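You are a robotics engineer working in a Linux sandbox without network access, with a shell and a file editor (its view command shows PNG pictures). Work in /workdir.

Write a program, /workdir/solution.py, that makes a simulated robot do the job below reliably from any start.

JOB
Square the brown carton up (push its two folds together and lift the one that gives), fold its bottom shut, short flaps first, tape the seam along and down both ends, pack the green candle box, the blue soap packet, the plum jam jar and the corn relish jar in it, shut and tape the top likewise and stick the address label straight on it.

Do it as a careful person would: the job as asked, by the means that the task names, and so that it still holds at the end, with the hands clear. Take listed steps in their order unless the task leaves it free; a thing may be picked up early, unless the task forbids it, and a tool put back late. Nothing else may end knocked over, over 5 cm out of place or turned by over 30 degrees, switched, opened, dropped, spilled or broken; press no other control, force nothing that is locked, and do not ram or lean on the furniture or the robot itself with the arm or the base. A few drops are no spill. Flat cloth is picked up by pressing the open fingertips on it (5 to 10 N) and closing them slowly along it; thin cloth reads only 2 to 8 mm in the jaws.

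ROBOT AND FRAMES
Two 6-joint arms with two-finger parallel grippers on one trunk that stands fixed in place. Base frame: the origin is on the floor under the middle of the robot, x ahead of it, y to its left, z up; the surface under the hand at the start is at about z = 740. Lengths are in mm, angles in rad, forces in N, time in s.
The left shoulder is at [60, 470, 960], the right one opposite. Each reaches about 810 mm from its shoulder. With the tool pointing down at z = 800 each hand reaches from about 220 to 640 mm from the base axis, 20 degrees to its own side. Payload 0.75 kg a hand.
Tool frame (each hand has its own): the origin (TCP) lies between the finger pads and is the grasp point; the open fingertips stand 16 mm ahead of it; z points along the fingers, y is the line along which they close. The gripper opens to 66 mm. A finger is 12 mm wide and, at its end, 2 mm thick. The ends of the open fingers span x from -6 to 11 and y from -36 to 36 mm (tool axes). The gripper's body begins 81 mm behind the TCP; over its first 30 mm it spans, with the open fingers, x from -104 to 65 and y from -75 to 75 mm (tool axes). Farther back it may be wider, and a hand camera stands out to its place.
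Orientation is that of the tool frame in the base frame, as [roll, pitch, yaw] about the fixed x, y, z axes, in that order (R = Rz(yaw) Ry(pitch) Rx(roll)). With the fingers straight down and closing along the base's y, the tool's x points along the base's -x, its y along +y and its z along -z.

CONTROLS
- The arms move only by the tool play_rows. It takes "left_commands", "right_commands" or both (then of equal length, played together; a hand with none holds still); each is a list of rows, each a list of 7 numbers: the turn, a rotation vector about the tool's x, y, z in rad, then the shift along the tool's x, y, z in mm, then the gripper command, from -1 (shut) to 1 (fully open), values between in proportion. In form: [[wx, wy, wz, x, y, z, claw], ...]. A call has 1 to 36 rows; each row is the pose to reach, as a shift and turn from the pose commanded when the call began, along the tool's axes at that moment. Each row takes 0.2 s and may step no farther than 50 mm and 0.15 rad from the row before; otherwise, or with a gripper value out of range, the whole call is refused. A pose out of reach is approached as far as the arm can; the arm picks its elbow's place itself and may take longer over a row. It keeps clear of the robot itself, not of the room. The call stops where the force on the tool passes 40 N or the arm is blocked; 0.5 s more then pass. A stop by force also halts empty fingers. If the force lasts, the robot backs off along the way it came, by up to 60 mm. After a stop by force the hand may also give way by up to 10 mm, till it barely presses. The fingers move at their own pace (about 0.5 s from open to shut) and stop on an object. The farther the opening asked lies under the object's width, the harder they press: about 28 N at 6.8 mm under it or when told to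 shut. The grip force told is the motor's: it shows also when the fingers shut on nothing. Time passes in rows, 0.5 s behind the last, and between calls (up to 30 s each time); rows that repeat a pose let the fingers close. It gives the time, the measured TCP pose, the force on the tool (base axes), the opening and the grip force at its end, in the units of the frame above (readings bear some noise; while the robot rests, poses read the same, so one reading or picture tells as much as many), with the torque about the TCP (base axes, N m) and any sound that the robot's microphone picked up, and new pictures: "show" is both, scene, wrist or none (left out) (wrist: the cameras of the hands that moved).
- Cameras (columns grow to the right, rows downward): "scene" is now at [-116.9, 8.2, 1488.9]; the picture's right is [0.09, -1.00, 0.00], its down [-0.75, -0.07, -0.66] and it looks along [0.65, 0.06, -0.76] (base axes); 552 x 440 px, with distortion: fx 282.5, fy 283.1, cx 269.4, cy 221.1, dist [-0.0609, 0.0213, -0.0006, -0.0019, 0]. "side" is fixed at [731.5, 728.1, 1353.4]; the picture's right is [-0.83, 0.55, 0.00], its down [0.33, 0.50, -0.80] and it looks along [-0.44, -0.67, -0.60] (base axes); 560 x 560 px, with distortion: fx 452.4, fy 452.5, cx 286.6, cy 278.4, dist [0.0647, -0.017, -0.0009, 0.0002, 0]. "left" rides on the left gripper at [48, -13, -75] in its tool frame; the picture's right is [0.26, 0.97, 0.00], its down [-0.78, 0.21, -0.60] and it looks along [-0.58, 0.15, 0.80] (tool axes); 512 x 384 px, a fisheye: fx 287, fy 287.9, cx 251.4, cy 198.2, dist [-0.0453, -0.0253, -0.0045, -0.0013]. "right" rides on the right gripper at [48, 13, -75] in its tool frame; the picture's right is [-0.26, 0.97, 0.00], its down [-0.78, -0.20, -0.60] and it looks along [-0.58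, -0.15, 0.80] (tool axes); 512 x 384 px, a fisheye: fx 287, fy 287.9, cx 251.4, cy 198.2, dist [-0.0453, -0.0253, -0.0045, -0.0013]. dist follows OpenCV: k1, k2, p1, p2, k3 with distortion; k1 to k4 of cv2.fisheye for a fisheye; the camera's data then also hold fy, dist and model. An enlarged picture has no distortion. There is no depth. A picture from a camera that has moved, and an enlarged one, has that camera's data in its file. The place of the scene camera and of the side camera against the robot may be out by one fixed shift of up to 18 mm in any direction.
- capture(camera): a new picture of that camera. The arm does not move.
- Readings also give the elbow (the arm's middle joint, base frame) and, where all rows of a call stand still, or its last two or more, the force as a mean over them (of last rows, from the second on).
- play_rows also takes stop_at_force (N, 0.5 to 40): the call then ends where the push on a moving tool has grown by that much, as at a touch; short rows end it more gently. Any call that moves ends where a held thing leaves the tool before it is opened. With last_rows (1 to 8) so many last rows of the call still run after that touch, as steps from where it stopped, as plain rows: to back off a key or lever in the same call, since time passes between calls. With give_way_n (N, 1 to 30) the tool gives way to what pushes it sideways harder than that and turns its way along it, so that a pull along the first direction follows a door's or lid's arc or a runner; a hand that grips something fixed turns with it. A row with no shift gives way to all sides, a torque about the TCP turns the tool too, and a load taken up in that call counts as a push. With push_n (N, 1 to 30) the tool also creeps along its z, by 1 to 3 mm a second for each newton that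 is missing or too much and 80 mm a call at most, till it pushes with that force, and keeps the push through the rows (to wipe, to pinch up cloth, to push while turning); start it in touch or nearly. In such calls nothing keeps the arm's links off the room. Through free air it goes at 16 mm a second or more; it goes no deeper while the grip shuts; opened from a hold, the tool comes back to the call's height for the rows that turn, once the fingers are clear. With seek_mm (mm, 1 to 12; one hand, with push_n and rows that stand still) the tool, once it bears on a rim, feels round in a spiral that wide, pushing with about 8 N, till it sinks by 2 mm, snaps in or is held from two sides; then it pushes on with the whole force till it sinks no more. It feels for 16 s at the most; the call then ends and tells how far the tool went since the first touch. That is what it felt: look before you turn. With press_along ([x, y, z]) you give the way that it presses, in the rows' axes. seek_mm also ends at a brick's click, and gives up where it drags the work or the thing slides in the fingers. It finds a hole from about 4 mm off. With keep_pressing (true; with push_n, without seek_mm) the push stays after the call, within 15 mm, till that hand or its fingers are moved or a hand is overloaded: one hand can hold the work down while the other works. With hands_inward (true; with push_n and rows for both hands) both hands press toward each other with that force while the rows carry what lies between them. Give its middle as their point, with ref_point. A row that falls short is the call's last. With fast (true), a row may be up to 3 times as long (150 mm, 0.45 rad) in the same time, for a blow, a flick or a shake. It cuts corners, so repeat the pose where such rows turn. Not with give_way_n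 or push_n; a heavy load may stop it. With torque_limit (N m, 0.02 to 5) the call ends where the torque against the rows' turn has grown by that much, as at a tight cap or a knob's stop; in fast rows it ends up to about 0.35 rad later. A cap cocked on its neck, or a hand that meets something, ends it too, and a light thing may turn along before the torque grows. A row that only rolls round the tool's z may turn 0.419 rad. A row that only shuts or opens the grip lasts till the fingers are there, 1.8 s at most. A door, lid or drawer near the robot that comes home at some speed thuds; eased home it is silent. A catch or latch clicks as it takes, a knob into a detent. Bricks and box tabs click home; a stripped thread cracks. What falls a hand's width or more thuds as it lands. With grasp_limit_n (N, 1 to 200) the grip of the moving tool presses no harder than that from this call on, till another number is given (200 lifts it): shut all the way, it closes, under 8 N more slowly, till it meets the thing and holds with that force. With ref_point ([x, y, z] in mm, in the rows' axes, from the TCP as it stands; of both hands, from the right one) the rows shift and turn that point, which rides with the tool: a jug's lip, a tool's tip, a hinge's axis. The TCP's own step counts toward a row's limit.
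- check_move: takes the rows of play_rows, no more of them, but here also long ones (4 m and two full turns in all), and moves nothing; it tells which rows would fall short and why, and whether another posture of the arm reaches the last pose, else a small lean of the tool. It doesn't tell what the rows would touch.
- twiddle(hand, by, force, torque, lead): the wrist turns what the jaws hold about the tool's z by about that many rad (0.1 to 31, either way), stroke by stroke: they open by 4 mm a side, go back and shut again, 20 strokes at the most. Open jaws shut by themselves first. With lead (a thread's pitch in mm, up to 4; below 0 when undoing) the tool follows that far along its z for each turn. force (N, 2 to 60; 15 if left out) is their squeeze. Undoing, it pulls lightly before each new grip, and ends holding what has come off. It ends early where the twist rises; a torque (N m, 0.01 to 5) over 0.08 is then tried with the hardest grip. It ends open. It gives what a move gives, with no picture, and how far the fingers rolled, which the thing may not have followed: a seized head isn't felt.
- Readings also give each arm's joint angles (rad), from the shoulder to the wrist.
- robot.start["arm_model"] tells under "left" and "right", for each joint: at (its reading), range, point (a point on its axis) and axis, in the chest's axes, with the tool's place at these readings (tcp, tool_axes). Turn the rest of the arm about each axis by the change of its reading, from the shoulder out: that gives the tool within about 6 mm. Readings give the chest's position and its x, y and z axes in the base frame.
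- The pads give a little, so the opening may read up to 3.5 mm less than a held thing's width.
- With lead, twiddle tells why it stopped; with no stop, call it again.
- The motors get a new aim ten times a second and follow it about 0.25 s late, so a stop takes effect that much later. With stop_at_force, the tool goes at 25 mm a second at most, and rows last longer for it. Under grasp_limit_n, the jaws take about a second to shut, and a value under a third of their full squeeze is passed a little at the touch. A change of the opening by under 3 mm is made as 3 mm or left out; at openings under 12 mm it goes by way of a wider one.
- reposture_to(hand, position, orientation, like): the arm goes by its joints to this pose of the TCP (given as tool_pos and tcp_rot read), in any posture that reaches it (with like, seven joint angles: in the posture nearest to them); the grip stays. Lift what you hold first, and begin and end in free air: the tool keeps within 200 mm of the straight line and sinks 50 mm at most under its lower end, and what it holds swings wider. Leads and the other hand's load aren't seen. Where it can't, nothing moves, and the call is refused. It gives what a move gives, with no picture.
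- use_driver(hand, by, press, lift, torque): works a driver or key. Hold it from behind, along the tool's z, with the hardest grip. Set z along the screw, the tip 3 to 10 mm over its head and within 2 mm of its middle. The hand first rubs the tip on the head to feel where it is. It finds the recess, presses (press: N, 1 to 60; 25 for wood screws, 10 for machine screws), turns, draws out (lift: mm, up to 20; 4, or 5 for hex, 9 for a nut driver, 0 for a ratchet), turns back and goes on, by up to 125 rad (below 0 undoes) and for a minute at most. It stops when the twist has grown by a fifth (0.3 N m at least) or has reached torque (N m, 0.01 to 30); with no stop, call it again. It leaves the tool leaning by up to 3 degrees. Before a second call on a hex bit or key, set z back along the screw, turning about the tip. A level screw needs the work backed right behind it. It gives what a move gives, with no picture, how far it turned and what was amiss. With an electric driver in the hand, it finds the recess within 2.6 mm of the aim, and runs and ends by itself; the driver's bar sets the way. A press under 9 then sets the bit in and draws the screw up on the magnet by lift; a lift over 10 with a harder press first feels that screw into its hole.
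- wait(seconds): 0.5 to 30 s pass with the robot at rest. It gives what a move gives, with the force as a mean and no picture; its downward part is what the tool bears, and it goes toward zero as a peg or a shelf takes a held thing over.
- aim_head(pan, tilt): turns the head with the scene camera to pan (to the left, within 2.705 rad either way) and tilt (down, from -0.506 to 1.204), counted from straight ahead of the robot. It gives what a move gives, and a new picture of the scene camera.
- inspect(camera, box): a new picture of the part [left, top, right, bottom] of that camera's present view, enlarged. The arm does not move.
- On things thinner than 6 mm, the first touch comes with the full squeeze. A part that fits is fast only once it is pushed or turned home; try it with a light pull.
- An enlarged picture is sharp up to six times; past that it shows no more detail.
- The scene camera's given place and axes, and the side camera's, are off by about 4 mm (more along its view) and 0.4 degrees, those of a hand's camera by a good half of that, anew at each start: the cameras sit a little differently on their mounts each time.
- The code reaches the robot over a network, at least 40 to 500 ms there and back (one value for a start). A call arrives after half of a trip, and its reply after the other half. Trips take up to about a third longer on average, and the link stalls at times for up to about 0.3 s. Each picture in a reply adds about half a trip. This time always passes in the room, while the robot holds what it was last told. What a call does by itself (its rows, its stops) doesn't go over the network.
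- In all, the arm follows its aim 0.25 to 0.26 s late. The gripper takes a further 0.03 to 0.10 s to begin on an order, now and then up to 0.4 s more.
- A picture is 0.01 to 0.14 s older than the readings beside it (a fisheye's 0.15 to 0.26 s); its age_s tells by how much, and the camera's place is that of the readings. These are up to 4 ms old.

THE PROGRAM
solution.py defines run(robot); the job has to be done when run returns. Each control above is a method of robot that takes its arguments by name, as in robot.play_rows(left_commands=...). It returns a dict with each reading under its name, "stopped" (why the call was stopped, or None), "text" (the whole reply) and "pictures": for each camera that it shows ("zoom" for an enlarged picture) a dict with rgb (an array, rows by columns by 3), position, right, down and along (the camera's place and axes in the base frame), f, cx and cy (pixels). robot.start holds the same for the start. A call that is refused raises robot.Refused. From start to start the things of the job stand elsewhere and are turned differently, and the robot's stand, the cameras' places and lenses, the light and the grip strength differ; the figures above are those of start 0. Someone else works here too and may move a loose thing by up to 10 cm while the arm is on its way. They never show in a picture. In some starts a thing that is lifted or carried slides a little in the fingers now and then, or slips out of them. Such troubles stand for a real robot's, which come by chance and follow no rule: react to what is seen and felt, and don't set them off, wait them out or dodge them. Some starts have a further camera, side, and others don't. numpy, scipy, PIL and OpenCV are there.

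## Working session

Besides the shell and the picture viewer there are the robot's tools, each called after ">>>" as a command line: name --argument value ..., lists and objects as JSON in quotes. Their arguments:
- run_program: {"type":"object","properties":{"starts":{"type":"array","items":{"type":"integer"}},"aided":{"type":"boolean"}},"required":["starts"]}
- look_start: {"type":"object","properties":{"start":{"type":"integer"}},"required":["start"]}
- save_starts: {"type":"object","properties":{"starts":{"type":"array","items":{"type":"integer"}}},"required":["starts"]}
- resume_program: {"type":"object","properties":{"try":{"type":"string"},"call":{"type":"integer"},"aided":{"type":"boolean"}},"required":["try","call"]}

Start 0 reads:
time: 0.0
left_tool_pos: [331.0, 391.1, 1082.2]
left_tcp_rot: [3.14, -0.009, -3.142]
left_contact_force: [0.8, 0.1, 0.4]
left_wrist_torque: [0.01, -0.04, 0.03]
left_finger_gap: 66.0
left_finger_force: 0.1
left_joint angles: [0.283, -0.246, 0.0, 1.761, 0.002, 1.635, 0.283]
left_elbow: [44.9, 474.1, 1264.9]
right_tool_pos: [289.3, 20.1, 972.9]
right_tcp_rot: [-3.128, -0.007, 3.141]
right_contact_force: [0.0, -0.1, -0.8]
right_wrist_torque: [0.02, 0.0, 0.02]
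right_finger_gap: 66.0
right_finger_force: 0.0
right_joint angles: [1.133, 0.738, 0.0, 0.731, 0.0, 1.689, 1.133]
right_elbow: [164.0, -247.0, 1141.9]
chest position: [0.0, -0.2, 959.8]
chest axes: [[1.0, 0.0, 0.0], [0.0, 1.0, 0.0], [0.0, 0.0, 1.0]]
head pan, tilt: [0.091, 0.857]
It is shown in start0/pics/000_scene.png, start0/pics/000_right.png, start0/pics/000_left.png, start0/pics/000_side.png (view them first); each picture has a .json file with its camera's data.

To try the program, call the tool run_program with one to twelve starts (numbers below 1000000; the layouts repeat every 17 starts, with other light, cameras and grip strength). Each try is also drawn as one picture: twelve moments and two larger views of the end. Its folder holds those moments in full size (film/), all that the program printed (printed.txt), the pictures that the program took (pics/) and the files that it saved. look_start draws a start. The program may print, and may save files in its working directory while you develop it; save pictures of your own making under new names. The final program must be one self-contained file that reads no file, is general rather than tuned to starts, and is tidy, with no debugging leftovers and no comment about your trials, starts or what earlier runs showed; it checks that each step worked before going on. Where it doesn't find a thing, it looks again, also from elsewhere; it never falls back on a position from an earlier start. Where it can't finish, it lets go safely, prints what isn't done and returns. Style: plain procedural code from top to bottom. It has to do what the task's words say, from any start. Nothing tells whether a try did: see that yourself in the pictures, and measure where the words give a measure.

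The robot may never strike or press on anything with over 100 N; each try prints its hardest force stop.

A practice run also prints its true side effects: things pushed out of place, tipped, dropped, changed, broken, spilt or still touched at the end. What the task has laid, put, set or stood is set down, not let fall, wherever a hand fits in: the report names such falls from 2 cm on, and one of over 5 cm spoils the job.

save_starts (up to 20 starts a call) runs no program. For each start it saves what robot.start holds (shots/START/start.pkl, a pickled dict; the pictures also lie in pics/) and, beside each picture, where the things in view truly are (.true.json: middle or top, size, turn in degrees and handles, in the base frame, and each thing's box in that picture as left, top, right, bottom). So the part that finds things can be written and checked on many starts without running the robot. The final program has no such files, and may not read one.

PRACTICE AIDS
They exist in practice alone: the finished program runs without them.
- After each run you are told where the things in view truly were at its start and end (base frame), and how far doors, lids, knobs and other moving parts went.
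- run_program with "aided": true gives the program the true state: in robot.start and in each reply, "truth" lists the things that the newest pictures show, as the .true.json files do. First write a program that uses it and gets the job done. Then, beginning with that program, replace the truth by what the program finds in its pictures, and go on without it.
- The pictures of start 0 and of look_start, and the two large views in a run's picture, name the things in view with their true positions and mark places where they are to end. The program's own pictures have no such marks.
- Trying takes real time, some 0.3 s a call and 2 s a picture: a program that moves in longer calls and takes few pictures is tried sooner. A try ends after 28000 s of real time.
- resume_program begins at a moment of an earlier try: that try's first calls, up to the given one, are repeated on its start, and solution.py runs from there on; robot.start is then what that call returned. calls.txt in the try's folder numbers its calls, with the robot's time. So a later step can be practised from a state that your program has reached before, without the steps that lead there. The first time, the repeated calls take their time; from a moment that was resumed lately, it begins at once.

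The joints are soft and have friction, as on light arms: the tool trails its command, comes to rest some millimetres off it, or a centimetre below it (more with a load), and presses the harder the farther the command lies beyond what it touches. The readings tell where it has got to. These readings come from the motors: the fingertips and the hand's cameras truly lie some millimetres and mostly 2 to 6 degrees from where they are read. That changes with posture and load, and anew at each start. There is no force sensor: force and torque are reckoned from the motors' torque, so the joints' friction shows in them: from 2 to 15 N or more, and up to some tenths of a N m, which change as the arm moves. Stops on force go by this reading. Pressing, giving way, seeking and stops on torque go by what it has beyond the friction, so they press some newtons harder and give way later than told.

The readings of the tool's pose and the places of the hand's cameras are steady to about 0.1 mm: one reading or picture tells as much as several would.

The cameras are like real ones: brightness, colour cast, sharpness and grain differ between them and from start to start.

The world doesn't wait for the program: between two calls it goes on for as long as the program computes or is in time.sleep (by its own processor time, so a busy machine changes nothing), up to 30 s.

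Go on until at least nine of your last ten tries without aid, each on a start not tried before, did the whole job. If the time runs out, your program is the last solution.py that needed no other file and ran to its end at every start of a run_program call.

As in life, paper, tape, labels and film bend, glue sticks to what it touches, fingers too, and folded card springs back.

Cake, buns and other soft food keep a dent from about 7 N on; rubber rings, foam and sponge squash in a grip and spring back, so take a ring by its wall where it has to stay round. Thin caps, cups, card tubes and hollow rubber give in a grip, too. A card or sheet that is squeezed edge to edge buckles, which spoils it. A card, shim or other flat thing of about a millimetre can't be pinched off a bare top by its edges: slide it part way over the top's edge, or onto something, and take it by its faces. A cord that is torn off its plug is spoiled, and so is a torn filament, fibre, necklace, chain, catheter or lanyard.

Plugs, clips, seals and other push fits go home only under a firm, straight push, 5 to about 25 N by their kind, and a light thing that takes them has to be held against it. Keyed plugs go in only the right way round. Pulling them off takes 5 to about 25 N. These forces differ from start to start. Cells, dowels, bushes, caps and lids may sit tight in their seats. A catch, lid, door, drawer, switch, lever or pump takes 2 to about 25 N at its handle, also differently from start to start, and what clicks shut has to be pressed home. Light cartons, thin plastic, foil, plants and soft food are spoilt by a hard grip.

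```bash
cd /workdir; ls -laR . | head -50; for f in start0/pics/*.json; do echo $f; cat $f; echo; done; nproc; free -g
```

```text
.:
total 16
drwxr-xr-x  4 agent agent 4096 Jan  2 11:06 .
drwxr-xr-x 22 root  root  4096 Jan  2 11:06 ..
drwxr-xr-x  2 agent agent 4096 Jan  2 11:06 pics
drwxr-xr-x  3 agent agent 4096 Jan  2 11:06 start0

./pics:
total 8
drwxr-xr-x 2 agent agent 4096 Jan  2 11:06 .
drwxr-xr-x 4 agent agent 4096 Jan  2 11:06 ..

./start0:
total 12
drwxr-xr-x 3 agent agent 4096 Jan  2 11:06 .
drwxr-xr-x 4 agent agent 4096 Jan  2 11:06 ..
drwxr-xr-x 2 agent agent 4096 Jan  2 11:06 pics

./start0/pics:
total 1368
drwxr-xr-x 2 agent agent   4096 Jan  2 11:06 .
drwxr-xr-x 3 agent agent   4096 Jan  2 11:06 ..
-rw-r--r-- 1 agent agent    274 Jan  1  1970 000_left.json
-rw-r--r-- 1 agent agent 276547 Jan  1  1970 000_left.png
-rw-r--r-- 1 agent agent    275 Jan  1  1970 000_right.json
-rw-r--r-- 1 agent agent 282391 Jan  1  1970 000_right.png
-rw-r--r-- 1 agent agent    274 Jan  1  1970 000_scene.json
-rw-r--r-- 1 agent agent 346970 Jan  1  1970 000_scene.png
-rw-r--r-- 1 agent agent    273 Jan  1  1970 000_side.json
-rw-r--r-- 1 agent agent 463963 Jan  1  1970 000_side.png
start0/pics/000_left.json
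{"position": [284.8, 378.0, 1158.0], "right": [-0.2564, 0.9666, 0.0055], "down": [0.7816, 0.204, 0.5895], "along": [0.5686, 0.1554, -0.8077], "f": 287.0, "cx": 251.4, "cy": 198.2, "fy": 287.9, "dist": [-0.0453, -0.0253, -0.0045, -0.0013], "model": "fisheye", "age_s": 0.244}
start0/pics/000_right.json
{"position": [240.9, 34.0, 1048.3], "right": [0.2558, 0.9667, -0.0143], "down": [0.7801, -0.1977, 0.5936], "along": [0.5709, -0.163, -0.8046], "f": 287.0, "cx": 251.4, "cy": 198.2, "fy": 287.9, "dist": [-0.0453, -0.0253, -0.0045, -0.0013], "model": "fisheye", "age_s": 0.202}
start0/pics/000_scene.json
{"position": [-116.9, 8.2, 1488.9], "right": [0.0907, -0.9959, 0.0], "down": [-0.7522, -0.0685, -0.6554], "along": [0.6527, 0.0594, -0.7553], "f": 282.5, "cx": 269.4, "cy": 221.1, "fy": 283.1, "dist": [-0.0609, 0.0213, -0.0006, -0.0019, 0], "model": "radial", "age_s": 0.04}
start0/pics/000_side.json
{"position": [731.5, 728.1, 1353.4], "right": [-0.8321, 0.5546, 0.0], "down": [0.3334, 0.5001, -0.7992], "along": [-0.4433, -0.665, -0.6011], "f": 452.4, "cx": 286.6, "cy": 278.4, "fy": 452.5, "dist": [0.0647, -0.017, -0.0009, 0.0002, 0], "model": "radial", "age_s": 0.079}
2
               total        used        free      shared  buff/cache   available
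Mem:               3           0           3           0           0           3
Swap:              0           0           0
```

View /workdir/start0/pics/000_scene.png

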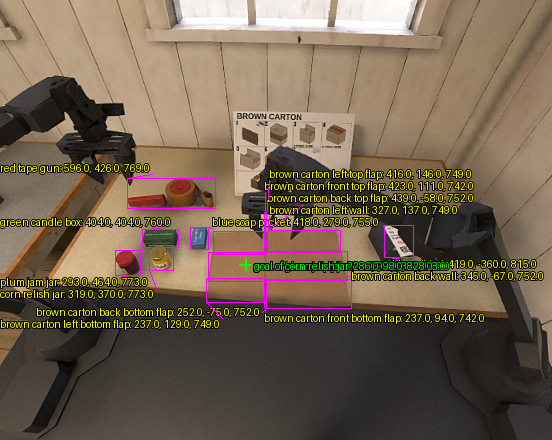

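View /workdir/start0/pics/000_side.png

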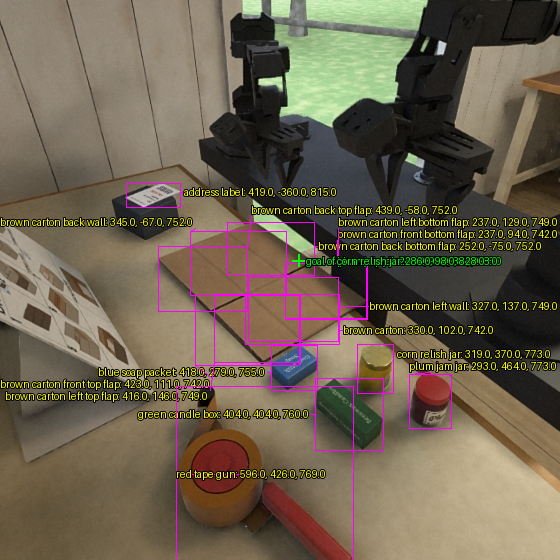

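View /workdir/start0/pics/000_left.png

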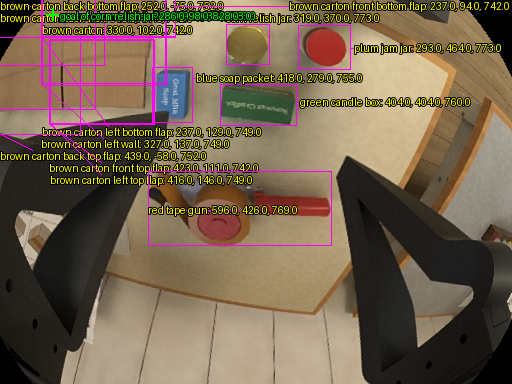

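View /workdir/start0/pics/000_right.png

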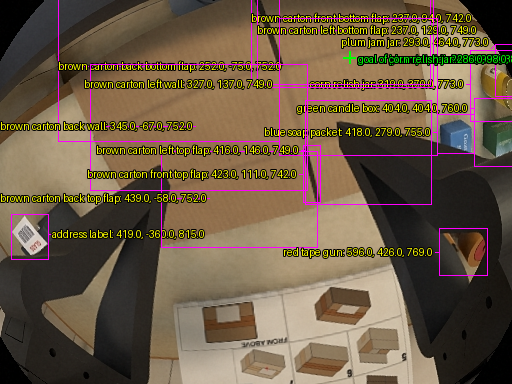

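>>> save_starts --starts '[0,1,2,3,4,5,6,7,8,9,10,11,12,13,14,15,16]'

```text
shots/0: start.pkl, pics/000_scene.true.json, pics/000_right.true.json, pics/000_left.true.json, pics/000_side.true.json
shots/1: start.pkl, pics/000_scene.true.json, pics/000_right.true.json, pics/000_left.true.json, pics/000_side.true.json
shots/2: start.pkl, pics/000_scene.true.json, pics/000_right.true.json, pics/000_left.true.json, pics/000_side.true.json
shots/3: start.pkl, pics/000_scene.true.json, pics/000_right.true.json, pics/000_left.true.json, pics/000_side.true.json
shots/4: start.pkl, pics/000_scene.true.json, pics/000_right.true.json, pics/000_left.true.json, pics/000_side.true.json
shots/5: start.pkl, pics/000_scene.true.json, pics/000_right.true.json, pics/000_left.true.json, pics/000_side.true.json
shots/6: start.pkl, pics/000_scene.true.json, pics/000_right.true.json, pics/000_left.true.json, pics/000_side.true.json
shots/7: start.pkl, pics/000_scene.true.json, pics/000_right.true.json, pics/000_left.true.json, pics/000_side.true.json
shots/8: start.pkl, pics/000_scene.true.json, pics/000_right.true.json, pics/000_left.true.json, pics/000_side.true.json
shots/9: start.pkl, pics/000_scene.true.json, pics/000_right.true.json, pics/000_left.true.json, pics/000_side.true.json
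shots/10: start.pkl, pics/000_scene.true.json, pics/000_right.true.json, pics/000_left.true.json, pics/000_side.true.json
shots/11: start.pkl, pics/000_scene.true.json, pics/000_right.true.json, pics/000_left.true.json, pics/000_side.true.json
shots/12: start.pkl, pics/000_scene.true.json, pics/000_right.true.json, pics/000_left.true.json, pics/000_side.true.json
shots/13: start.pkl, pics/000_scene.true.json, pics/000_right.true.json, pics/000_left.true.json, pics/000_side.true.json
shots/14: start.pkl, pics/000_scene.true.json, pics/000_right.true.json, pics/000_left.true.json, pics/000_side.true.json
shots/15: start.pkl, pics/000_scene.true.json, pics/000_right.true.json, pics/000_left.true.json, pics/000_side.true.json
shots/16: start.pkl, pics/000_scene.true.json, pics/000_right.true.json, pics/000_left.true.json, pics/000_side.true.json
```

```bash
cd /workdir; ls shots/0 shots/0/pics; python3 -c "
import json,pickle
for c in ['scene','side']:
    d=json.load(open('shots/0/pics/000_%s.true.json'%c))
    print(json.dumps(d)[:6000])
s=pickle.load(open('shots/0/start.pkl','rb'))
for k,v in s.items():
    if k=='pictures':
        for c,p in v.items(): print(c,{a:(b if a!='rgb' else b.shape) for a,b in p.items()})
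    else: print(k,':',v)
"; python3 -c "import cv2,scipy,numpy,sys;print(cv2.__version__,scipy.__version__,numpy.__version__,sys.version)"; pip list 2>/dev/null
```

```text
shots/0:
pics
start.pkl

shots/0/pics:
000_left.json
000_left.png
000_left.true.json
000_right.json
000_right.png
000_right.true.json
000_scene.json
000_scene.png
000_scene.true.json
000_side.json
000_side.png
000_side.true.json
{"time_s": 0.0, "things": [{"name": "brown carton", "centre": [330.0, 102.0, 742.0], "size": [240.0, 101.0, 4.0], "yaw": -85.0, "tilt": 0, "foot_top_z": [740.0, 743.0]}, {"name": "green candle box", "centre": [404.0, 404.0, 760.0], "size": [100.0, 40.0, 40.0], "yaw": -83.0, "tilt": 0, "foot_top_z": [740.0, 780.0], "box": [142, 229, 178, 247]}, {"name": "brown carton inside", "top": [286.0, 98.0, 828.0], "size": [228.0, 158.0], "yaw": -85.0}, {"name": "blue soap packet", "centre": [418.0, 279.0, 755.0], "size": [70.0, 45.0, 30.0], "yaw": 7.0, "tilt": 0, "foot_top_z": [740.0, 770.0], "box": [190, 227, 208, 249]}, {"name": "plum jam jar", "centre": [293.0, 464.0, 773.0], "size": [52.0, 52.0, 67.0], "yaw": -162.0, "tilt": 0, "foot_top_z": [740.0, 807.0], "box": [115, 250, 140, 275]}, {"name": "corn relish jar", "centre": [319.0, 370.0, 773.0], "size": [52.0, 52.0, 67.0], "yaw": -106.0, "tilt": 0, "foot_top_z": [740.0, 807.0], "box": [149, 245, 173, 270]}, {"name": "address label", "centre": [419.0, -360.0, 815.0], "size": [76.0, 114.0, 0.0], "yaw": -74.0, "tilt": 0, "foot_top_z": [814.0, 816.0], "box": [384, 225, 413, 257]}, {"name": "brown carton back bottom flap", "centre": [252.0, -75.0, 752.0], "handles": [[221.0, -117.0, 752.0]], "moves": "turns", "axis": [0.09, -1.0, 0.0], "pivot": [295.0, -71.0, 752.0], "now": 0.0, "shut_open": [90.0, 0.0], "box": [266, 279, 351, 308]}, {"name":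 "brown carton back wall", "centre": [345.0, -67.0, 752.0], "moves": "turns", "axis": [-1.0, -0.09, 0.0], "pivot": [356.0, -186.0, 750.0], "now": 178.0, "shut_open": [90.0, 0.0], "box": [265, 251, 347, 280]}, {"name": "brown carton front bottom flap", "centre": [237.0, 94.0, 742.0], "handles": [[198.0, 130.0, 742.0]], "moves": "turns", "axis": [-0.09, 1.0, 0.0], "pivot": [280.0, 98.0, 742.0], "now": 0.0, "shut_open": [90.0, 0.0], "box": [264, 282, 266, 303]}, {"name": "brown carton left bottom flap", "centre": [237.0, 129.0, 749.0], "handles": [[205.0, 99.0, 750.0]], "moves": "turns", "axis": [0.09, -1.0, 0.03], "pivot": [280.0, 133.0, 749.0], "now": 0.0, "shut_open": [90.0, 0.0], "box": [206, 278, 264, 302]}, {"name": "brown carton left wall", "centre": [327.0, 137.0, 749.0], "moves": "turns", "axis": [-1.0, -0.09, 0.0], "pivot": [335.0, 53.0, 750.0], "now": 2.0, "shut_open": [90.0, 0.0], "box": [208, 252, 265, 281]}, {"name": "brown carton back top flap", "centre": [439.0, -58.0, 752.0], "handles": [[473.0, -55.0, 752.0]], "moves": "turns", "axis": [-0.09, 1.0, 0.0], "pivot": [396.0, -62.0, 752.0], "now": 0.0, "shut_open": [90.0, 0.0], "box": [267, 230, 340, 252]}, {"name": "brown carton front top flap", "centre": [423.0, 111.0, 742.0], "handles": [[458.0, 114.0, 742.0]], "moves": "turns", "axis": [0.09, -1.0, 0.0], "pivot": [380.0, 107.0, 742.0], "now": 0.0, "shut_open": [90.0, 0.0], "box": [264, 232, 267, 252]}, {"name": "brown carton left top flap", "centre": [416.0, 146.0, 749.0], "handles": [[451.0, 149.0, 749.0]], "moves": "turns", "axis": [-0.09, 1.0, -0.03], "pivot": [373.0, 142.0, 749.0], "now": 0.0, "shut_open": [90.0, 0.0], "box": [213, 231, 265, 254]}, {"name": "red tape gun", "centre": [596.0, 426.0, 769.0], "size": [307.0, 125.0, 58.0], "yaw": -77.0, "tilt":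 0, "foot_top_z": [740.0, 798.0], "handles": [[559.0, 513.0, 769.0]], "box": [127, 178, 215, 208]}]}
{"time_s": 0.0, "things": [{"name": "brown carton", "centre": [330.0, 102.0, 742.0], "size": [240.0, 101.0, 4.0], "yaw": -85.0, "tilt": 0, "foot_top_z": [740.0, 743.0], "box": [245, 294, 339, 344]}, {"name": "green candle box", "centre": [404.0, 404.0, 760.0], "size": [100.0, 40.0, 40.0], "yaw": -83.0, "tilt": 0, "foot_top_z": [740.0, 780.0], "box": [315, 378, 383, 450]}, {"name": "brown carton inside", "top": [286.0, 98.0, 828.0], "size": [228.0, 158.0], "yaw": -85.0}, {"name": "blue soap packet", "centre": [418.0, 279.0, 755.0], "size": [70.0, 45.0, 30.0], "yaw": 7.0, "tilt": 0, "foot_top_z": [740.0, 770.0], "box": [271, 345, 317, 390]}, {"name": "plum jam jar", "centre": [293.0, 464.0, 773.0], "size": [52.0, 52.0, 67.0], "yaw": -162.0, "tilt": 0, "foot_top_z": [740.0, 807.0], "box": [409, 374, 451, 428]}, {"name": "corn relish jar", "centre": [319.0, 370.0, 773.0], "size": [52.0, 52.0, 67.0], "yaw": -106.0, "tilt": 0, "foot_top_z": [740.0, 807.0], "box": [357, 344, 393, 393]}, {"name": "address label", "centre": [419.0, -360.0, 815.0], "size": [76.0, 114.0, 0.0], "yaw": -74.0, "tilt": 0, "foot_top_z": [814.0, 816.0], "box": [126, 183, 180, 207]}, {"name": "brown carton back bottom flap", "centre": [252.0, -75.0, 752.0], "handles": [[221.0, -117.0, 752.0]], "moves": "turns", "axis": [0.09, -1.0, 0.0], "pivot": [295.0, -71.0, 752.0], "now": 0.0, "shut_open": [90.0, 0.0], "box": [227, 222, 314, 275]}, {"name": "brown carton back wall", "centre": [345.0, -67.0, 752.0], "moves": "turns", "axis": [-1.0, -0.09, 0.0], "pivot": [356.0, -186.0, 750.0], "now": 178.0, "shut_open": [90.0, 0.0], "box": [190, 231, 286, 295]}, {"name": "brown carton front bottom flap", "centre": [237.0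, 94.0, 742.0], "handles": [[198.0, 130.0, 742.0]], "moves": "turns", "axis": [-0.09, 1.0, 0.0], "pivot": [280.0, 98.0, 742.0], "now": 0.0, "shut_open": [90.0, 0.0], "box": [285, 263, 367, 319]}, {"name": "brown carton left bottom flap", "centre": [237.0, 129.0, 749.0], "handles": [[205.0, 99.0, 750.0]], "moves": "turns", "axis": [0.09, -1.0, 0.03], "pivot": [280.0, 133.0, 749.0], "now": 0.0, "shut_open": [90.0, 0.0], "box": [285, 263, 366, 318]}, {"name": "brown carton left wall", "centre": [327.0, 137.0, 749.0], "moves": "turns", "axis": [-1.0, -0.09, 0.0], "pivot": [335.0, 53.0, 750.0], "now": 2.0, "shut_open": [90.0, 0.0], "box": [248, 277, 338, 341]}, {"name": "brown carton back top flap", "centre": [439.0, -58.0, 752.0], "handles": [[473.0, -55.0, 752.0]], "moves": "turns", "axis": [-0.09, 1.0, 0.0], "pivot": [396.0, -62.0, 752.0], "now": 0.0, "shut_open": [90.0, 0.0], "box": [158, 246, 247, 311]}, {"name": "brown carton front top flap", "centre": [423.0, 111.0, 742.0], "handles": [[458.0, 114.0, 742.0]], "moves": "turns", "axis": [0.09, -1.0, 0.0], "pivot": [380.0, 107.0, 742.0], "now": 0.0, "shut_open": [90.0, 0.0], "box": [195, 295, 299, 365]}, {"name": "brown carton left top flap", "centre": [416.0, 146.0, 749.0], "handles": [[451.0, 149.0, 749.0]], "moves": "turns", "axis": [-0.09, 1.0, -0.03], "pivot": [373.0, 142.0, 749.0], "now": 0.0, "shut_open": [90.0, 0.0], "box": [214, 294, 300, 362]}, {"name": "red tape gun", "centre": [596.0, 426.0, 769.0], "size": [307.0, 125.0, 58.0], "yaw": -77.0, "tilt": 0, "foot_top_z": [740.0, 798.0], "handles": [[559.0, 513.0, 769.0]], "box": [176, 386, 353, 565]}]}
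stopped : None
text : time: 0.0
left_tool_pos: [331.0, 391.1, 1082.2]
left_tcp_rot: [3.14, -0.009, -3.142]
left_contact_force: [0.8, 0.1, 0.4]
left_wrist_torque: [0.01, -0.04, 0.03]
left_finger_gap: 66.0
left_finger_force: 0.1
left_joint angles: [0.283, -0.246, 0.0, 1.761, 0.002, 1.635, 0.283]
left_elbow: [44.9, 474.1, 1264.9]
right_tool_pos: [289.3, 20.1, 972.9]
right_tcp_rot: [-3.128, -0.007, 3.141]
right_contact_force: [0.0, -0.1, -0.8]
right_wrist_torque: [0.02, 0.0, 0.02]
right_finger_gap: 66.0
right_finger_force: 0.0
right_joint angles: [1.133, 0.738, 0.0, 0.731, 0.0, 1.689, 1.133]
right_elbow: [164.0, -247.0, 1141.9]
chest position: [0.0, -0.2, 959.8]
chest axes: [[1.0, 0.0, 0.0], [0.0, 1.0, 0.0], [0.0, 0.0, 1.0]]
head pan, tilt: [0.091, 0.857]
time : 0.0
left_tool_pos : [331.0, 391.1, 1082.2]
left_tcp_rot : [3.14, -0.009, -3.142]
left_contact_force : [0.8, 0.1, 0.4]
left_wrist_torque : [0.01, -0.04, 0.03]
left_finger_gap : 66.0
left_finger_force : 0.1
left_joint angles : [0.283, -0.246, 0.0, 1.761, 0.002, 1.635, 0.283]
left_elbow : [44.9, 474.1, 1264.9]
right_tool_pos : [289.3, 20.1, 972.9]
right_tcp_rot : [-3.128, -0.007, 3.141]
right_contact_force : [0.0, -0.1, -0.8]
right_wrist_torque : [0.02, 0.0, 0.02]
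right_finger_gap : 66.0
right_finger_force : 0.0
right_joint angles : [1.133, 0.738, 0.0, 0.731, 0.0, 1.689, 1.133]
right_elbow : [164.0, -247.0, 1141.9]
chest position : [0.0, -0.2, 959.8]
chest axes : [[1.0, 0.0, 0.0], [0.0, 1.0, 0.0], [0.0, 0.0, 1.0]]
head pan, tilt : [0.091, 0.857]
scene {'position': array([-116.9,    8.2, 1488.9]), 'right': array([ 0.0907, -0.9959,  0.    ]), 'down': array([-0.7522, -0.0685, -0.6554]), 'along': array([ 0.6527,  0.0594, -0.7553]), 'f': 282.5, 'cx': 269.4, 'cy': 221.1, 'fy': 283.1, 'dist': array([-0.0609,  0.0213, -0.0006, -0.0019,  0.    ]), 'model': 'radial', 'age_s': 0.04, 'rgb': (440, 552, 3)}
right {'position': array([ 240.9,   34. , 1048.3]), 'right': array([ 0.2558,  0.9667, -0.0143]), 'down': array([ 0.7801, -0.1977,  0.5936]), 'along': array([ 0.5709, -0.163 , -0.8046]), 'f': 287.0, 'cx': 251.4, 'cy': 198.2, 'fy': 287.9, 'dist': array([-0.0453, -0.0253, -0.0045, -0.0013]), 'model': 'fisheye', 'age_s': 0.202, 'rgb': (384, 512, 3)}
left {'position': array([ 284.8,  378. , 1158. ]), 'right': array([-0.2564,  0.9666,  0.0055]), 'down': array([0.7816, 0.204 , 0.5895]), 'along': array([ 0.5686,  0.1554, -0.8077]), 'f': 287.0, 'cx': 251.4, 'cy': 198.2, 'fy': 287.9, 'dist': array([-0.0453, -0.0253, -0.0045, -0.0013]), 'model': 'fisheye', 'age_s': 0.244, 'rgb': (384, 512, 3)}
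side {'position': array([ 731.5,  728.1, 1353.4]), 'right': array([-0.8321,  0.5546,  0.    ]), 'down': array([ 0.3334,  0.5001, -0.7992]), 'along': array([-0.4433, -0.665 , -0.6011]), 'f': 452.4, 'cx': 286.6, 'cy': 278.4, 'fy': 452.5, 'dist': array([ 0.0647, -0.017 , -0.0009,  0.0002,  0.    ]), 'model': 'radial', 'age_s': 0.079, 'rgb': (560, 560, 3)}
arm_model : {'left': {'at': [0.28292, -0.24592, 0.0, 1.76121, 0.00122, 1.6359, 0.28257], 'range': [[-3.05433, 3.05433], [-1.81514, 1.22173], [0.0, 0.0], [0.03491, 3.10669], [-3.05433, 3.05433], [-1.8326, 2.19911], [-3.05433, 3.05433]], 'point': [[60.0, 470.0, -48.0], [60.0, 470.0, 0.0], [60.0, 470.0, 0.0], [45.3, 474.3, 305.5], [237.1, 418.5, 316.6], [333.0, 390.6, 322.1], [332.0, 390.8, 217.4]], 'axis': [[0.0, 0.0, -1.0], [0.2792, 0.9602, 0.0], [0.0, 0.0, 0.0], [0.2792, 0.9602, 0.0], [-0.9588, 0.2787, -0.0554], [0.2792, 0.9602, -0.0011], [0.0095, -0.0016, 1.0]], 'slides': [False, False, False, False, False, False, False], 'tcp': [331.1, 391.0, 122.4], 'tool_axes': [[-1.0, -0.0004, 0.0087], [-0.0004, 1.0, 0.0016], [-0.0087, 0.0016, -1.0]]}, 'right': {'at': [1.13342, 0.7374, 0.0, 0.73094, 0.00017, 1.6893, 1.13237], 'range': [[-3.05433, 3.05433], [-1.81514, 1.22173], [0.0, 0.0], [0.03491, 3.10669], [-3.05433, 3.05433], [-1.8326, 2.19911], [-3.05433, 3.05433]], 'point': [[60.0, -470.0, -48.0], [60.0, -470.0, 0.0], [60.0, -470.0, 0.0], [164.1, -247.3, 182.0], [248.4, -67.1, 202.5], [290.5, 23.0, 212.7], [289.8, 21.5, 108.0]], 'axis': [[0.0, 0.0, 1.0], [-0.9059, 0.4236, 0.0], [0.0, 0.0, 0.0], [-0.9059, 0.4236, 0.0], [0.4214, 0.9011, 0.1023], [-0.9059, 0.4236, 0.0002], [-0.007, -0.0144, -0.9999]], 'slides': [False, False, False, False, False, False, False], 'tcp': [289.2, 20.1, 13.0], 'tool_axes': [[-1.0, -0.0003, 0.0062], [-0.0004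, 0.9999, -0.0144], [-0.0062, -0.0144, -0.9999]]}}
4.12.0 1.16.1 2.3.5 3.13.15 (main, Aug  5 2026, 12:25:43) [GCC 15.3.0]
```

```bash
cd /workdir; mkdir -p tmp; cat > tmp/summ.py <<'E'
import json,pickle,numpy as np
for s in range(17):
    T={}
    import glob
    for f in glob.glob(f'shots/{s}/pics/*.true.json'):
        for t in json.load(open(f))['things']: T[t['name']]=t
    st=pickle.load(open(f'shots/{s}/start.pkl','rb'))
    print('--',s,list(st['pictures']),st['left_tool_pos'],st['right_tool_pos'],st['chest position'],st['head pan, tilt'], st['arm_model']['left']['point'][1])
    for n,t in T.items():
        if 'flap' in n: continue
        print('   ',n,t.get('centre',t.get('top')),t.get('size'),t.get('yaw'),t.get('handles',''),t.get('now',''),t.get('pivot',''))
E
python3 tmp/summ.py
```

```text
-- 0 ['scene', 'right', 'left', 'side'] [331.0, 391.1, 1082.2] [289.3, 20.1, 972.9] [0.0, -0.2, 959.8] [0.091, 0.857] [60.0, 470.0, 0.0]
    brown carton [330.0, 102.0, 742.0] [240.0, 101.0, 4.0] -85.0   
    green candle box [404.0, 404.0, 760.0] [100.0, 40.0, 40.0] -83.0   
    brown carton inside [286.0, 98.0, 828.0] [228.0, 158.0] -85.0   
    blue soap packet [418.0, 279.0, 755.0] [70.0, 45.0, 30.0] 7.0   
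    plum jam jar [293.0, 464.0, 773.0] [52.0, 52.0, 67.0] -162.0   
    corn relish jar [319.0, 370.0, 773.0] [52.0, 52.0, 67.0] -106.0   
    address label [419.0, -360.0, 815.0] [76.0, 114.0, 0.0] -74.0   
    brown carton back wall [345.0, -67.0, 752.0] None None  178.0 [356.0, -186.0, 750.0]
    brown carton left wall [327.0, 137.0, 749.0] None None  2.0 [335.0, 53.0, 750.0]
    red tape gun [596.0, 426.0, 769.0] [307.0, 125.0, 58.0] -77.0 [[559.0, 513.0, 769.0]]  
-- 1 ['scene', 'right', 'left', 'side'] [345.1, 382.1, 1054.4] [353.2, -26.5, 999.5] [0.0, 0.1, 960.0] [0.15, 1.11] [60.0, 470.0, 0.0]
    brown carton [415.0, 105.0, 742.0] [240.0, 101.0, 4.0] -90.0   
    green candle box [333.0, 484.0, 760.0] [100.0, 40.0, 40.0] -99.0   
    brown carton inside [370.0, 105.0, 828.0] [228.0, 158.0] -90.0   
    blue soap packet [410.0, 298.0, 755.0] [70.0, 45.0, 30.0] -4.0   
    plum jam jar [335.0, 375.0, 773.0] [52.0, 52.0, 67.0] 77.0   
    corn relish jar [324.0, 295.0, 773.0] [52.0, 52.0, 67.0] -175.0   
    address label [495.0, -300.0, 815.0] [76.0, 114.0, 0.0] -90.0   
    brown carton back wall [415.0, -65.0, 752.0] None None  178.0 [415.0, -185.0, 750.0]
    brown carton left wall [415.0, 140.0, 749.0] None None  2.0 [415.0, 55.0, 750.0]
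    red tape gun [550.0, 406.0, 769.0] [307.0, 125.0, 58.0] -82.0 [[520.0, 496.0, 769.0]]  
-- 2 ['scene', 'right', 'left', 'side'] [377.7, 274.8, 1022.6] [286.1, -48.9, 1058.4] [-0.1, -0.2, 960.1] [-0.098, 0.887] [60.0, 470.0, 0.0]
    brown carton [426.0, 11.0, 742.0] [240.0, 101.0, 4.0] -86.0   
    green candle box [463.0, 357.0, 760.0] [100.0, 40.0, 40.0] -48.0   
    brown carton inside [382.0, 7.0, 828.0] [228.0, 158.0] -86.0   
    blue soap packet [468.0, 209.0, 755.0] [70.0, 45.0, 30.0] 14.0   
    plum jam jar [332.0, 316.0, 773.0] [52.0, 52.0, 67.0] -75.0   
    corn relish jar [377.0, 233.0, 773.0] [52.0, 52.0, 67.0] -95.0   
    address label [472.0, -403.0, 815.0] [76.0, 114.0, 0.0] -129.0   
    red tape gun [609.0, 350.0, 769.0] [307.0, 125.0, 58.0] -82.0 [[580.0, 441.0, 769.0]]  
    brown carton left wall [423.0, 46.0, 749.0] None None  2.0 [430.0, -39.0, 750.0]
    brown carton back wall [439.0, -159.0, 752.0] None None  178.0 [447.0, -279.0, 750.0]
-- 3 ['scene', 'right', 'left', 'side'] [409.7, 270.1, 1029.5] [285.5, -51.2, 1059.5] [-0.0, 0.0, 960.1] [0.021, 0.81] [60.0, 470.0, 0.0]
    brown carton [415.0, 5.0, 742.0] [240.0, 101.0, 4.0] -90.0   
    green candle box [415.0, 325.0, 760.0] [100.0, 40.0, 40.0] 98.0   
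    brown carton inside [370.0, 5.0, 828.0] [228.0, 158.0] -90.0   
    blue soap packet [410.0, 198.0, 755.0] [70.0, 45.0, 30.0] -4.0   
    plum jam jar [311.0, 368.0, 773.0] [52.0, 52.0, 67.0] 159.0   
    corn relish jar [305.0, 205.0, 773.0] [52.0, 52.0, 67.0] -90.0   
    address label [495.0, -400.0, 815.0] [76.0, 114.0, 0.0] -90.0   
    red tape gun [550.0, 306.0, 769.0] [307.0, 125.0, 58.0] -82.0 [[520.0, 396.0, 769.0]]  
    brown carton left wall [415.0, 40.0, 749.0] None None  2.0 [415.0, -45.0, 750.0]
    brown carton back wall [415.0, -165.0, 752.0] None None  178.0 [415.0, -285.0, 750.0]
-- 4 ['scene', 'right', 'left', 'side'] [378.9, 375.4, 1098.2] [353.2, -16.8, 973.3] [0.1, 0.1, 960.0] [-0.01, 0.876] [60.0, 470.0, 0.0]
    brown carton [339.0, 39.0, 742.0] [240.0, 101.0, 4.0] -77.0   
    green candle box [309.0, 364.0, 760.0] [100.0, 40.0, 40.0] -99.0   
    brown carton inside [296.0, 29.0, 828.0] [228.0, 158.0] -77.0   
    blue soap packet [314.0, 245.0, 755.0] [70.0, 45.0, 30.0] 4.0   
    plum jam jar [228.0, 348.0, 773.0] [52.0, 52.0, 67.0] 45.0   
    corn relish jar [223.0, 235.0, 773.0] [52.0, 52.0, 67.0] -61.0   
    address label [408.0, -361.0, 815.0] [76.0, 114.0, 0.0] -88.0   
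    brown carton left wall [331.0, 73.0, 749.0] None None  2.0 [351.0, -10.0, 750.0]
    brown carton back wall [378.0, -127.0, 752.0] None None  178.0 [405.0, -244.0, 750.0]
-- 5 ['scene', 'right', 'left', 'side'] [336.4, 487.8, 1036.5] [394.7, -470.8, 1031.8] [-0.1, 0.0, 959.9] [0.209, 0.93] [60.0, 470.0, 0.0]
    brown carton [315.0, 105.0, 742.0] [240.0, 101.0, 4.0] -90.0   
    green candle box [301.0, 426.0, 760.0] [100.0, 40.0, 40.0] 119.0   
    brown carton inside [270.0, 105.0, 828.0] [228.0, 158.0] -90.0   
    blue soap packet [302.0, 311.0, 755.0] [70.0, 45.0, 30.0] -111.0   
    plum jam jar [205.0, 405.0, 773.0] [52.0, 52.0, 67.0] -90.0   
    corn relish jar [205.0, 305.0, 773.0] [52.0, 52.0, 67.0] -90.0   
    address label [395.0, -300.0, 815.0] [76.0, 114.0, 0.0] -90.0   
    label feeder [421.0, -300.0, 777.0] [120.0, 118.0, 75.0] -90.0   
    red tape gun [450.0, 406.0, 769.0] [307.0, 125.0, 58.0] -82.0 [[420.0, 496.0, 769.0]]  
-- 6 ['scene', 'right', 'left', 'side'] [354.9, 221.4, 1045.9] [279.6, -77.0, 1065.3] [-0.1, -0.2, 960.0] [-0.021, 0.892] [60.0, 470.0, 0.0]
    brown carton [306.0, -20.0, 742.0] [240.0, 101.0, 4.0] -93.0   
    green candle box [287.0, 407.0, 760.0] [100.0, 40.0, 40.0] 162.0   
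    brown carton inside [262.0, -18.0, 828.0] [228.0, 158.0] -93.0   
    blue soap packet [327.0, 176.0, 755.0] [70.0, 45.0, 30.0] 84.0   
    plum jam jar [253.0, 296.0, 773.0] [52.0, 52.0, 67.0] 9.0   
    corn relish jar [242.0, 206.0, 773.0] [52.0, 52.0, 67.0] -81.0   
    address label [434.0, -411.0, 815.0] [76.0, 114.0, 0.0] -126.0   
    red tape gun [498.0, 318.0, 769.0] [307.0, 125.0, 58.0] -81.0 [[467.0, 408.0, 769.0]]  
    brown carton back wall [298.0, -189.0, 752.0] None None  178.0 [292.0, -309.0, 750.0]
    brown carton left wall [308.0, 15.0, 749.0] None None  2.0 [304.0, -70.0, 750.0]
-- 7 ['scene', 'right', 'left', 'side'] [350.3, 353.7, 1057.1] [290.1, -6.2, 1054.8] [-0.1, 0.1, 959.8] [0.028, 1.086] [60.0, 470.0, 0.0]
    brown carton [403.0, 64.0, 742.0] [240.0, 101.0, 4.0] -90.0   
    green candle box [413.0, 453.0, 760.0] [100.0, 40.0, 40.0] -109.0   
    brown carton inside [358.0, 64.0, 828.0] [228.0, 158.0] -90.0   
    blue soap packet [441.0, 319.0, 755.0] [70.0, 45.0, 30.0] -40.0   
    plum jam jar [288.0, 420.0, 773.0] [52.0, 52.0, 67.0] -90.0   
    corn relish jar [305.0, 323.0, 773.0] [52.0, 52.0, 67.0] -60.0   
    address label [471.0, -297.0, 815.0] [76.0, 114.0, 0.0] -98.0   
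    brown carton back wall [401.0, -106.0, 752.0] None None  178.0 [400.0, -226.0, 750.0]
    brown carton left wall [403.0, 99.0, 749.0] None None  2.0 [402.0, 14.0, 750.0]
    red tape gun [586.0, 428.0, 769.0] [307.0, 125.0, 58.0] -95.0 [[577.0, 523.0, 769.0]]  
-- 8 ['scene', 'right', 'left', 'side'] [318.1, 156.1, 1022.5] [341.8, -92.7, 1004.7] [-0.0, 0.1, 960.0] [0.072, 0.813] [60.0, 470.0, 0.0]
    brown carton [447.0, -31.0, 742.0] [240.0, 101.0, 4.0] -68.0   
    green candle box [499.0, 329.0, 760.0] [100.0, 40.0, 40.0] -92.0   
    brown carton inside [405.0, -47.0, 828.0] [228.0, 158.0] -68.0   
    blue soap packet [513.0, 203.0, 755.0] [70.0, 45.0, 30.0] 61.0   
    plum jam jar [382.0, 314.0, 773.0] [52.0, 52.0, 67.0] -113.0   
    corn relish jar [398.0, 206.0, 773.0] [52.0, 52.0, 67.0] -77.0   
    address label [656.0, -368.0, 815.0] [76.0, 114.0, 0.0] -80.0   
    brown carton left wall [434.0, 2.0, 749.0] None None  2.0 [465.0, -77.0, 750.0]
    brown carton back wall [509.0, -188.0, 752.0] None None  178.0 [554.0, -300.0, 750.0]
    red tape gun [654.0, 310.0, 769.0] [307.0, 125.0, 58.0] -82.0 [[625.0, 400.0, 769.0]]  
-- 9 ['scene', 'right', 'left', 'side'] [307.8, 177.0, 1105.5] [325.5, -139.2, 995.0] [-0.1, 0.0, 960.0] [0.084, 0.883] [60.0, 470.0, 0.0]
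    brown carton [466.0, -82.0, 742.0] [240.0, 101.0, 4.0] -109.0   
    green candle box [473.0, 333.0, 760.0] [100.0, 40.0, 40.0] -102.0   
    brown carton inside [424.0, -68.0, 828.0] [228.0, 158.0] -109.0   
    blue soap packet [472.0, 110.0, 755.0] [70.0, 45.0, 30.0] -12.0   
    plum jam jar [369.0, 322.0, 773.0] [52.0, 52.0, 67.0] -14.0   
    corn relish jar [360.0, 135.0, 773.0] [52.0, 52.0, 67.0] 38.0   
    address label [574.0, -412.0, 815.0] [76.0, 114.0, 0.0] -79.0   
    brown carton back wall [411.0, -243.0, 752.0] None None  178.0 [372.0, -357.0, 750.0]
    brown carton left wall [477.0, -49.0, 749.0] None None  2.0 [450.0, -129.0, 750.0]
    label feeder [599.0, -407.0, 777.0] [120.0, 118.0, 75.0] -79.0   
-- 10 ['scene', 'right', 'left', 'side'] [435.2, 279.4, 997.7] [272.5, -98.3, 1061.7] [0.1, -0.1, 959.9] [-0.07, 0.864] [60.0, 470.0, 0.0]
    brown carton [458.0, -57.0, 742.0] [240.0, 101.0, 4.0] -93.0   
    green candle box [422.0, 253.0, 760.0] [100.0, 40.0, 40.0] -20.0   
    brown carton inside [413.0, -55.0, 828.0] [228.0, 158.0] -93.0   
    blue soap packet [459.0, 398.0, 755.0] [70.0, 45.0, 30.0] 127.0   
    plum jam jar [347.0, 357.0, 773.0] [52.0, 52.0, 67.0] 126.0   
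    corn relish jar [340.0, 148.0, 773.0] [52.0, 52.0, 67.0] -83.0   
    address label [463.0, -422.0, 815.0] [76.0, 114.0, 0.0] -121.0   
    red tape gun [620.0, 272.0, 769.0] [307.0, 125.0, 58.0] -94.0 [[609.0, 366.0, 769.0]]  
    brown carton left wall [459.0, -22.0, 749.0] None None  2.0 [455.0, -106.0, 750.0]
    brown carton back wall [450.0, -226.0, 752.0] None None  178.0 [445.0, -346.0, 750.0]
-- 11 ['scene', 'right', 'left', 'side'] [350.1, 331.5, 1017.0] [288.7, 23.1, 972.7] [0.1, -0.1, 960.1] [0.119, 1.035] [60.0, 470.0, 0.0]
    brown carton [322.0, 52.0, 742.0] [240.0, 101.0, 4.0] -80.0   
    green candle box [359.0, 437.0, 760.0] [100.0, 40.0, 40.0] -92.0   
    brown carton inside [278.0, 45.0, 828.0] [228.0, 158.0] -80.0   
    blue soap packet [363.0, 340.0, 755.0] [70.0, 45.0, 30.0] -1.0   
    plum jam jar [282.0, 440.0, 773.0] [52.0, 52.0, 67.0] -179.0   
    corn relish jar [273.0, 312.0, 773.0] [52.0, 52.0, 67.0] -25.0   
    address label [407.0, -308.0, 815.0] [76.0, 114.0, 0.0] -123.0   
    brown carton left wall [316.0, 87.0, 749.0] None None  2.0 [330.0, 3.0, 750.0]
    brown carton back wall [351.0, -115.0, 752.0] None None  178.0 [371.0, -233.0, 750.0]
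    red tape gun [517.0, 445.0, 769.0] [307.0, 125.0, 58.0] -100.0 [[516.0, 540.0, 769.0]]  
-- 12 ['scene', 'right', 'left', 'side'] [319.6, 403.7, 1013.4] [353.5, -11.7, 973.0] [0.0, -0.1, 960.0] [0.105, 0.894] [60.0, 470.0, 0.0]
    brown carton [393.0, 115.0, 742.0] [240.0, 101.0, 4.0] -89.0   
    green candle box [403.0, 466.0, 760.0] [100.0, 40.0, 40.0] 85.0   
    brown carton inside [349.0, 114.0, 828.0] [228.0, 158.0] -89.0   
    blue soap packet [370.0, 341.0, 755.0] [70.0, 45.0, 30.0] 16.0   
    plum jam jar [307.0, 489.0, 773.0] [52.0, 52.0, 67.0] -89.0   
    corn relish jar [279.0, 276.0, 773.0] [52.0, 52.0, 67.0] -155.0   
    address label [428.0, -322.0, 815.0] [76.0, 114.0, 0.0] -59.0   
    brown carton back wall [397.0, -55.0, 752.0] None None  178.0 [399.0, -175.0, 750.0]
    brown carton left wall [393.0, 150.0, 749.0] None None  2.0 [394.0, 65.0, 750.0]
    red tape gun [551.0, 402.0, 769.0] [307.0, 125.0, 58.0] -88.0 [[530.0, 494.0, 769.0]]  
-- 13 ['scene', 'right', 'left', 'side'] [318.9, 270.7, 1098.3] [353.9, 7.4, 972.3] [-0.1, -0.1, 959.9] [0.127, 0.869] [60.0, 470.0, 0.0]
    brown carton [468.0, 83.0, 742.0] [240.0, 101.0, 4.0] -109.0   
    green candle box [461.0, 463.0, 760.0] [100.0, 40.0, 40.0] -77.0   
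    brown carton inside [425.0, 98.0, 828.0] [228.0, 158.0] -109.0   
    blue soap packet [373.0, 302.0, 755.0] [70.0, 45.0, 30.0] 78.0   
    plum jam jar [478.0, 327.0, 773.0] [52.0, 52.0, 67.0] 92.0   
    corn relish jar [337.0, 486.0, 773.0] [52.0, 52.0, 67.0] 129.0   
    address label [430.0, -314.0, 815.0] [76.0, 114.0, 0.0] -68.0   
    brown carton back wall [413.0, -77.0, 752.0] None None  178.0 [374.0, -191.0, 750.0]
    brown carton left wall [479.0, 117.0, 749.0] None None  2.0 [452.0, 36.0, 750.0]
    label feeder [454.0, -304.0, 777.0] [120.0, 118.0, 75.0] -68.0   
-- 14 ['scene', 'right', 'left', 'side'] [304.2, 181.8, 1085.3] [348.6, -58.8, 974.1] [-0.2, -0.2, 960.0] [-0.103, 1.061] [60.0, 470.0, 0.0]
    brown carton [348.0, -29.0, 742.0] [240.0, 101.0, 4.0] -78.0   
    green candle box [390.0, 375.0, 760.0] [100.0, 40.0, 40.0] 84.0   
    brown carton inside [305.0, -39.0, 828.0] [228.0, 158.0] -78.0   
    blue soap packet [288.0, 239.0, 755.0] [70.0, 45.0, 30.0] 179.0   
    plum jam jar [315.0, 392.0, 773.0] [52.0, 52.0, 67.0] -75.0   
    corn relish jar [335.0, 171.0, 773.0] [52.0, 52.0, 67.0] -80.0   
    address label [536.0, -420.0, 815.0] [76.0, 114.0, 0.0] -112.0   
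    brown carton left wall [341.0, 5.0, 749.0] None None  2.0 [359.0, -78.0, 750.0]
    brown carton back wall [385.0, -195.0, 752.0] None None  178.0 [411.0, -312.0, 750.0]
    brown carton right wall [393.0, -230.0, 745.0] None None  2.0 [374.0, -147.0, 743.0]
-- 15 ['scene', 'right', 'left', 'side'] [415.3, 377.6, 1055.5] [289.9, -5.1, 1038.7] [-0.0, 0.0, 959.9] [-0.002, 1.107] [60.0, 470.0, 0.0]
    brown carton [345.0, 48.0, 742.0] [240.0, 101.0, 4.0] -75.0   
    green candle box [300.0, 455.0, 760.0] [100.0, 40.0, 40.0] -8.0   
    brown carton inside [302.0, 36.0, 828.0] [228.0, 158.0] -75.0   
    blue soap packet [450.0, 298.0, 755.0] [70.0, 45.0, 30.0] -113.0   
    plum jam jar [313.0, 335.0, 773.0] [52.0, 52.0, 67.0] -75.0   
    corn relish jar [274.0, 252.0, 773.0] [52.0, 52.0, 67.0] -113.0   
    address label [401.0, -343.0, 815.0] [76.0, 114.0, 0.0] -126.0   
    brown carton left wall [336.0, 81.0, 749.0] None None  2.0 [358.0, -1.0, 750.0]
    brown carton back wall [389.0, -116.0, 752.0] None None  178.0 [420.0, -232.0, 750.0]
    red tape gun [586.0, 379.0, 769.0] [307.0, 125.0, 58.0] -81.0 [[554.0, 468.0, 769.0]]  
-- 16 ['scene', 'right', 'left', 'side'] [330.2, 389.0, 1042.1] [288.4, 20.5, 972.6] [0.1, 0.1, 960.0] [0.267, 0.815] [60.0, 470.0, 0.0]
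    brown carton [359.0, 124.0, 742.0] [240.0, 101.0, 4.0] -88.0   
    green candle box [450.0, 439.0, 760.0] [100.0, 40.0, 40.0] -88.0   
    brown carton inside [315.0, 122.0, 828.0] [228.0, 158.0] -88.0   
    blue soap packet [396.0, 326.0, 755.0] [70.0, 45.0, 30.0] 16.0   
    plum jam jar [299.0, 486.0, 773.0] [52.0, 52.0, 67.0] -104.0   
    corn relish jar [288.0, 373.0, 773.0] [52.0, 52.0, 67.0] 111.0   
    address label [448.0, -246.0, 815.0] [76.0, 114.0, 0.0] -77.0   
    brown carton back wall [365.0, -46.0, 752.0] None None  178.0 [370.0, -166.0, 750.0]
    brown carton left wall [358.0, 159.0, 749.0] None None  2.0 [361.0, 74.0, 750.0]
```

```bash
cd /workdir; python3 -c "
from PIL import Image
import pickle
ims=[Image.open(f'shots/{s}/pics/000_scene.png').crop((60,60,500,340)) for s in range(17)]
W,H=ims[0].size
M=Image.new('RGB',(W*4,H*5))
for i,im in enumerate(ims): M.paste(im,((i%4)*W,(i//4)*H))
M.save('tmp/m.png')
"
```

```text
(no output)
```

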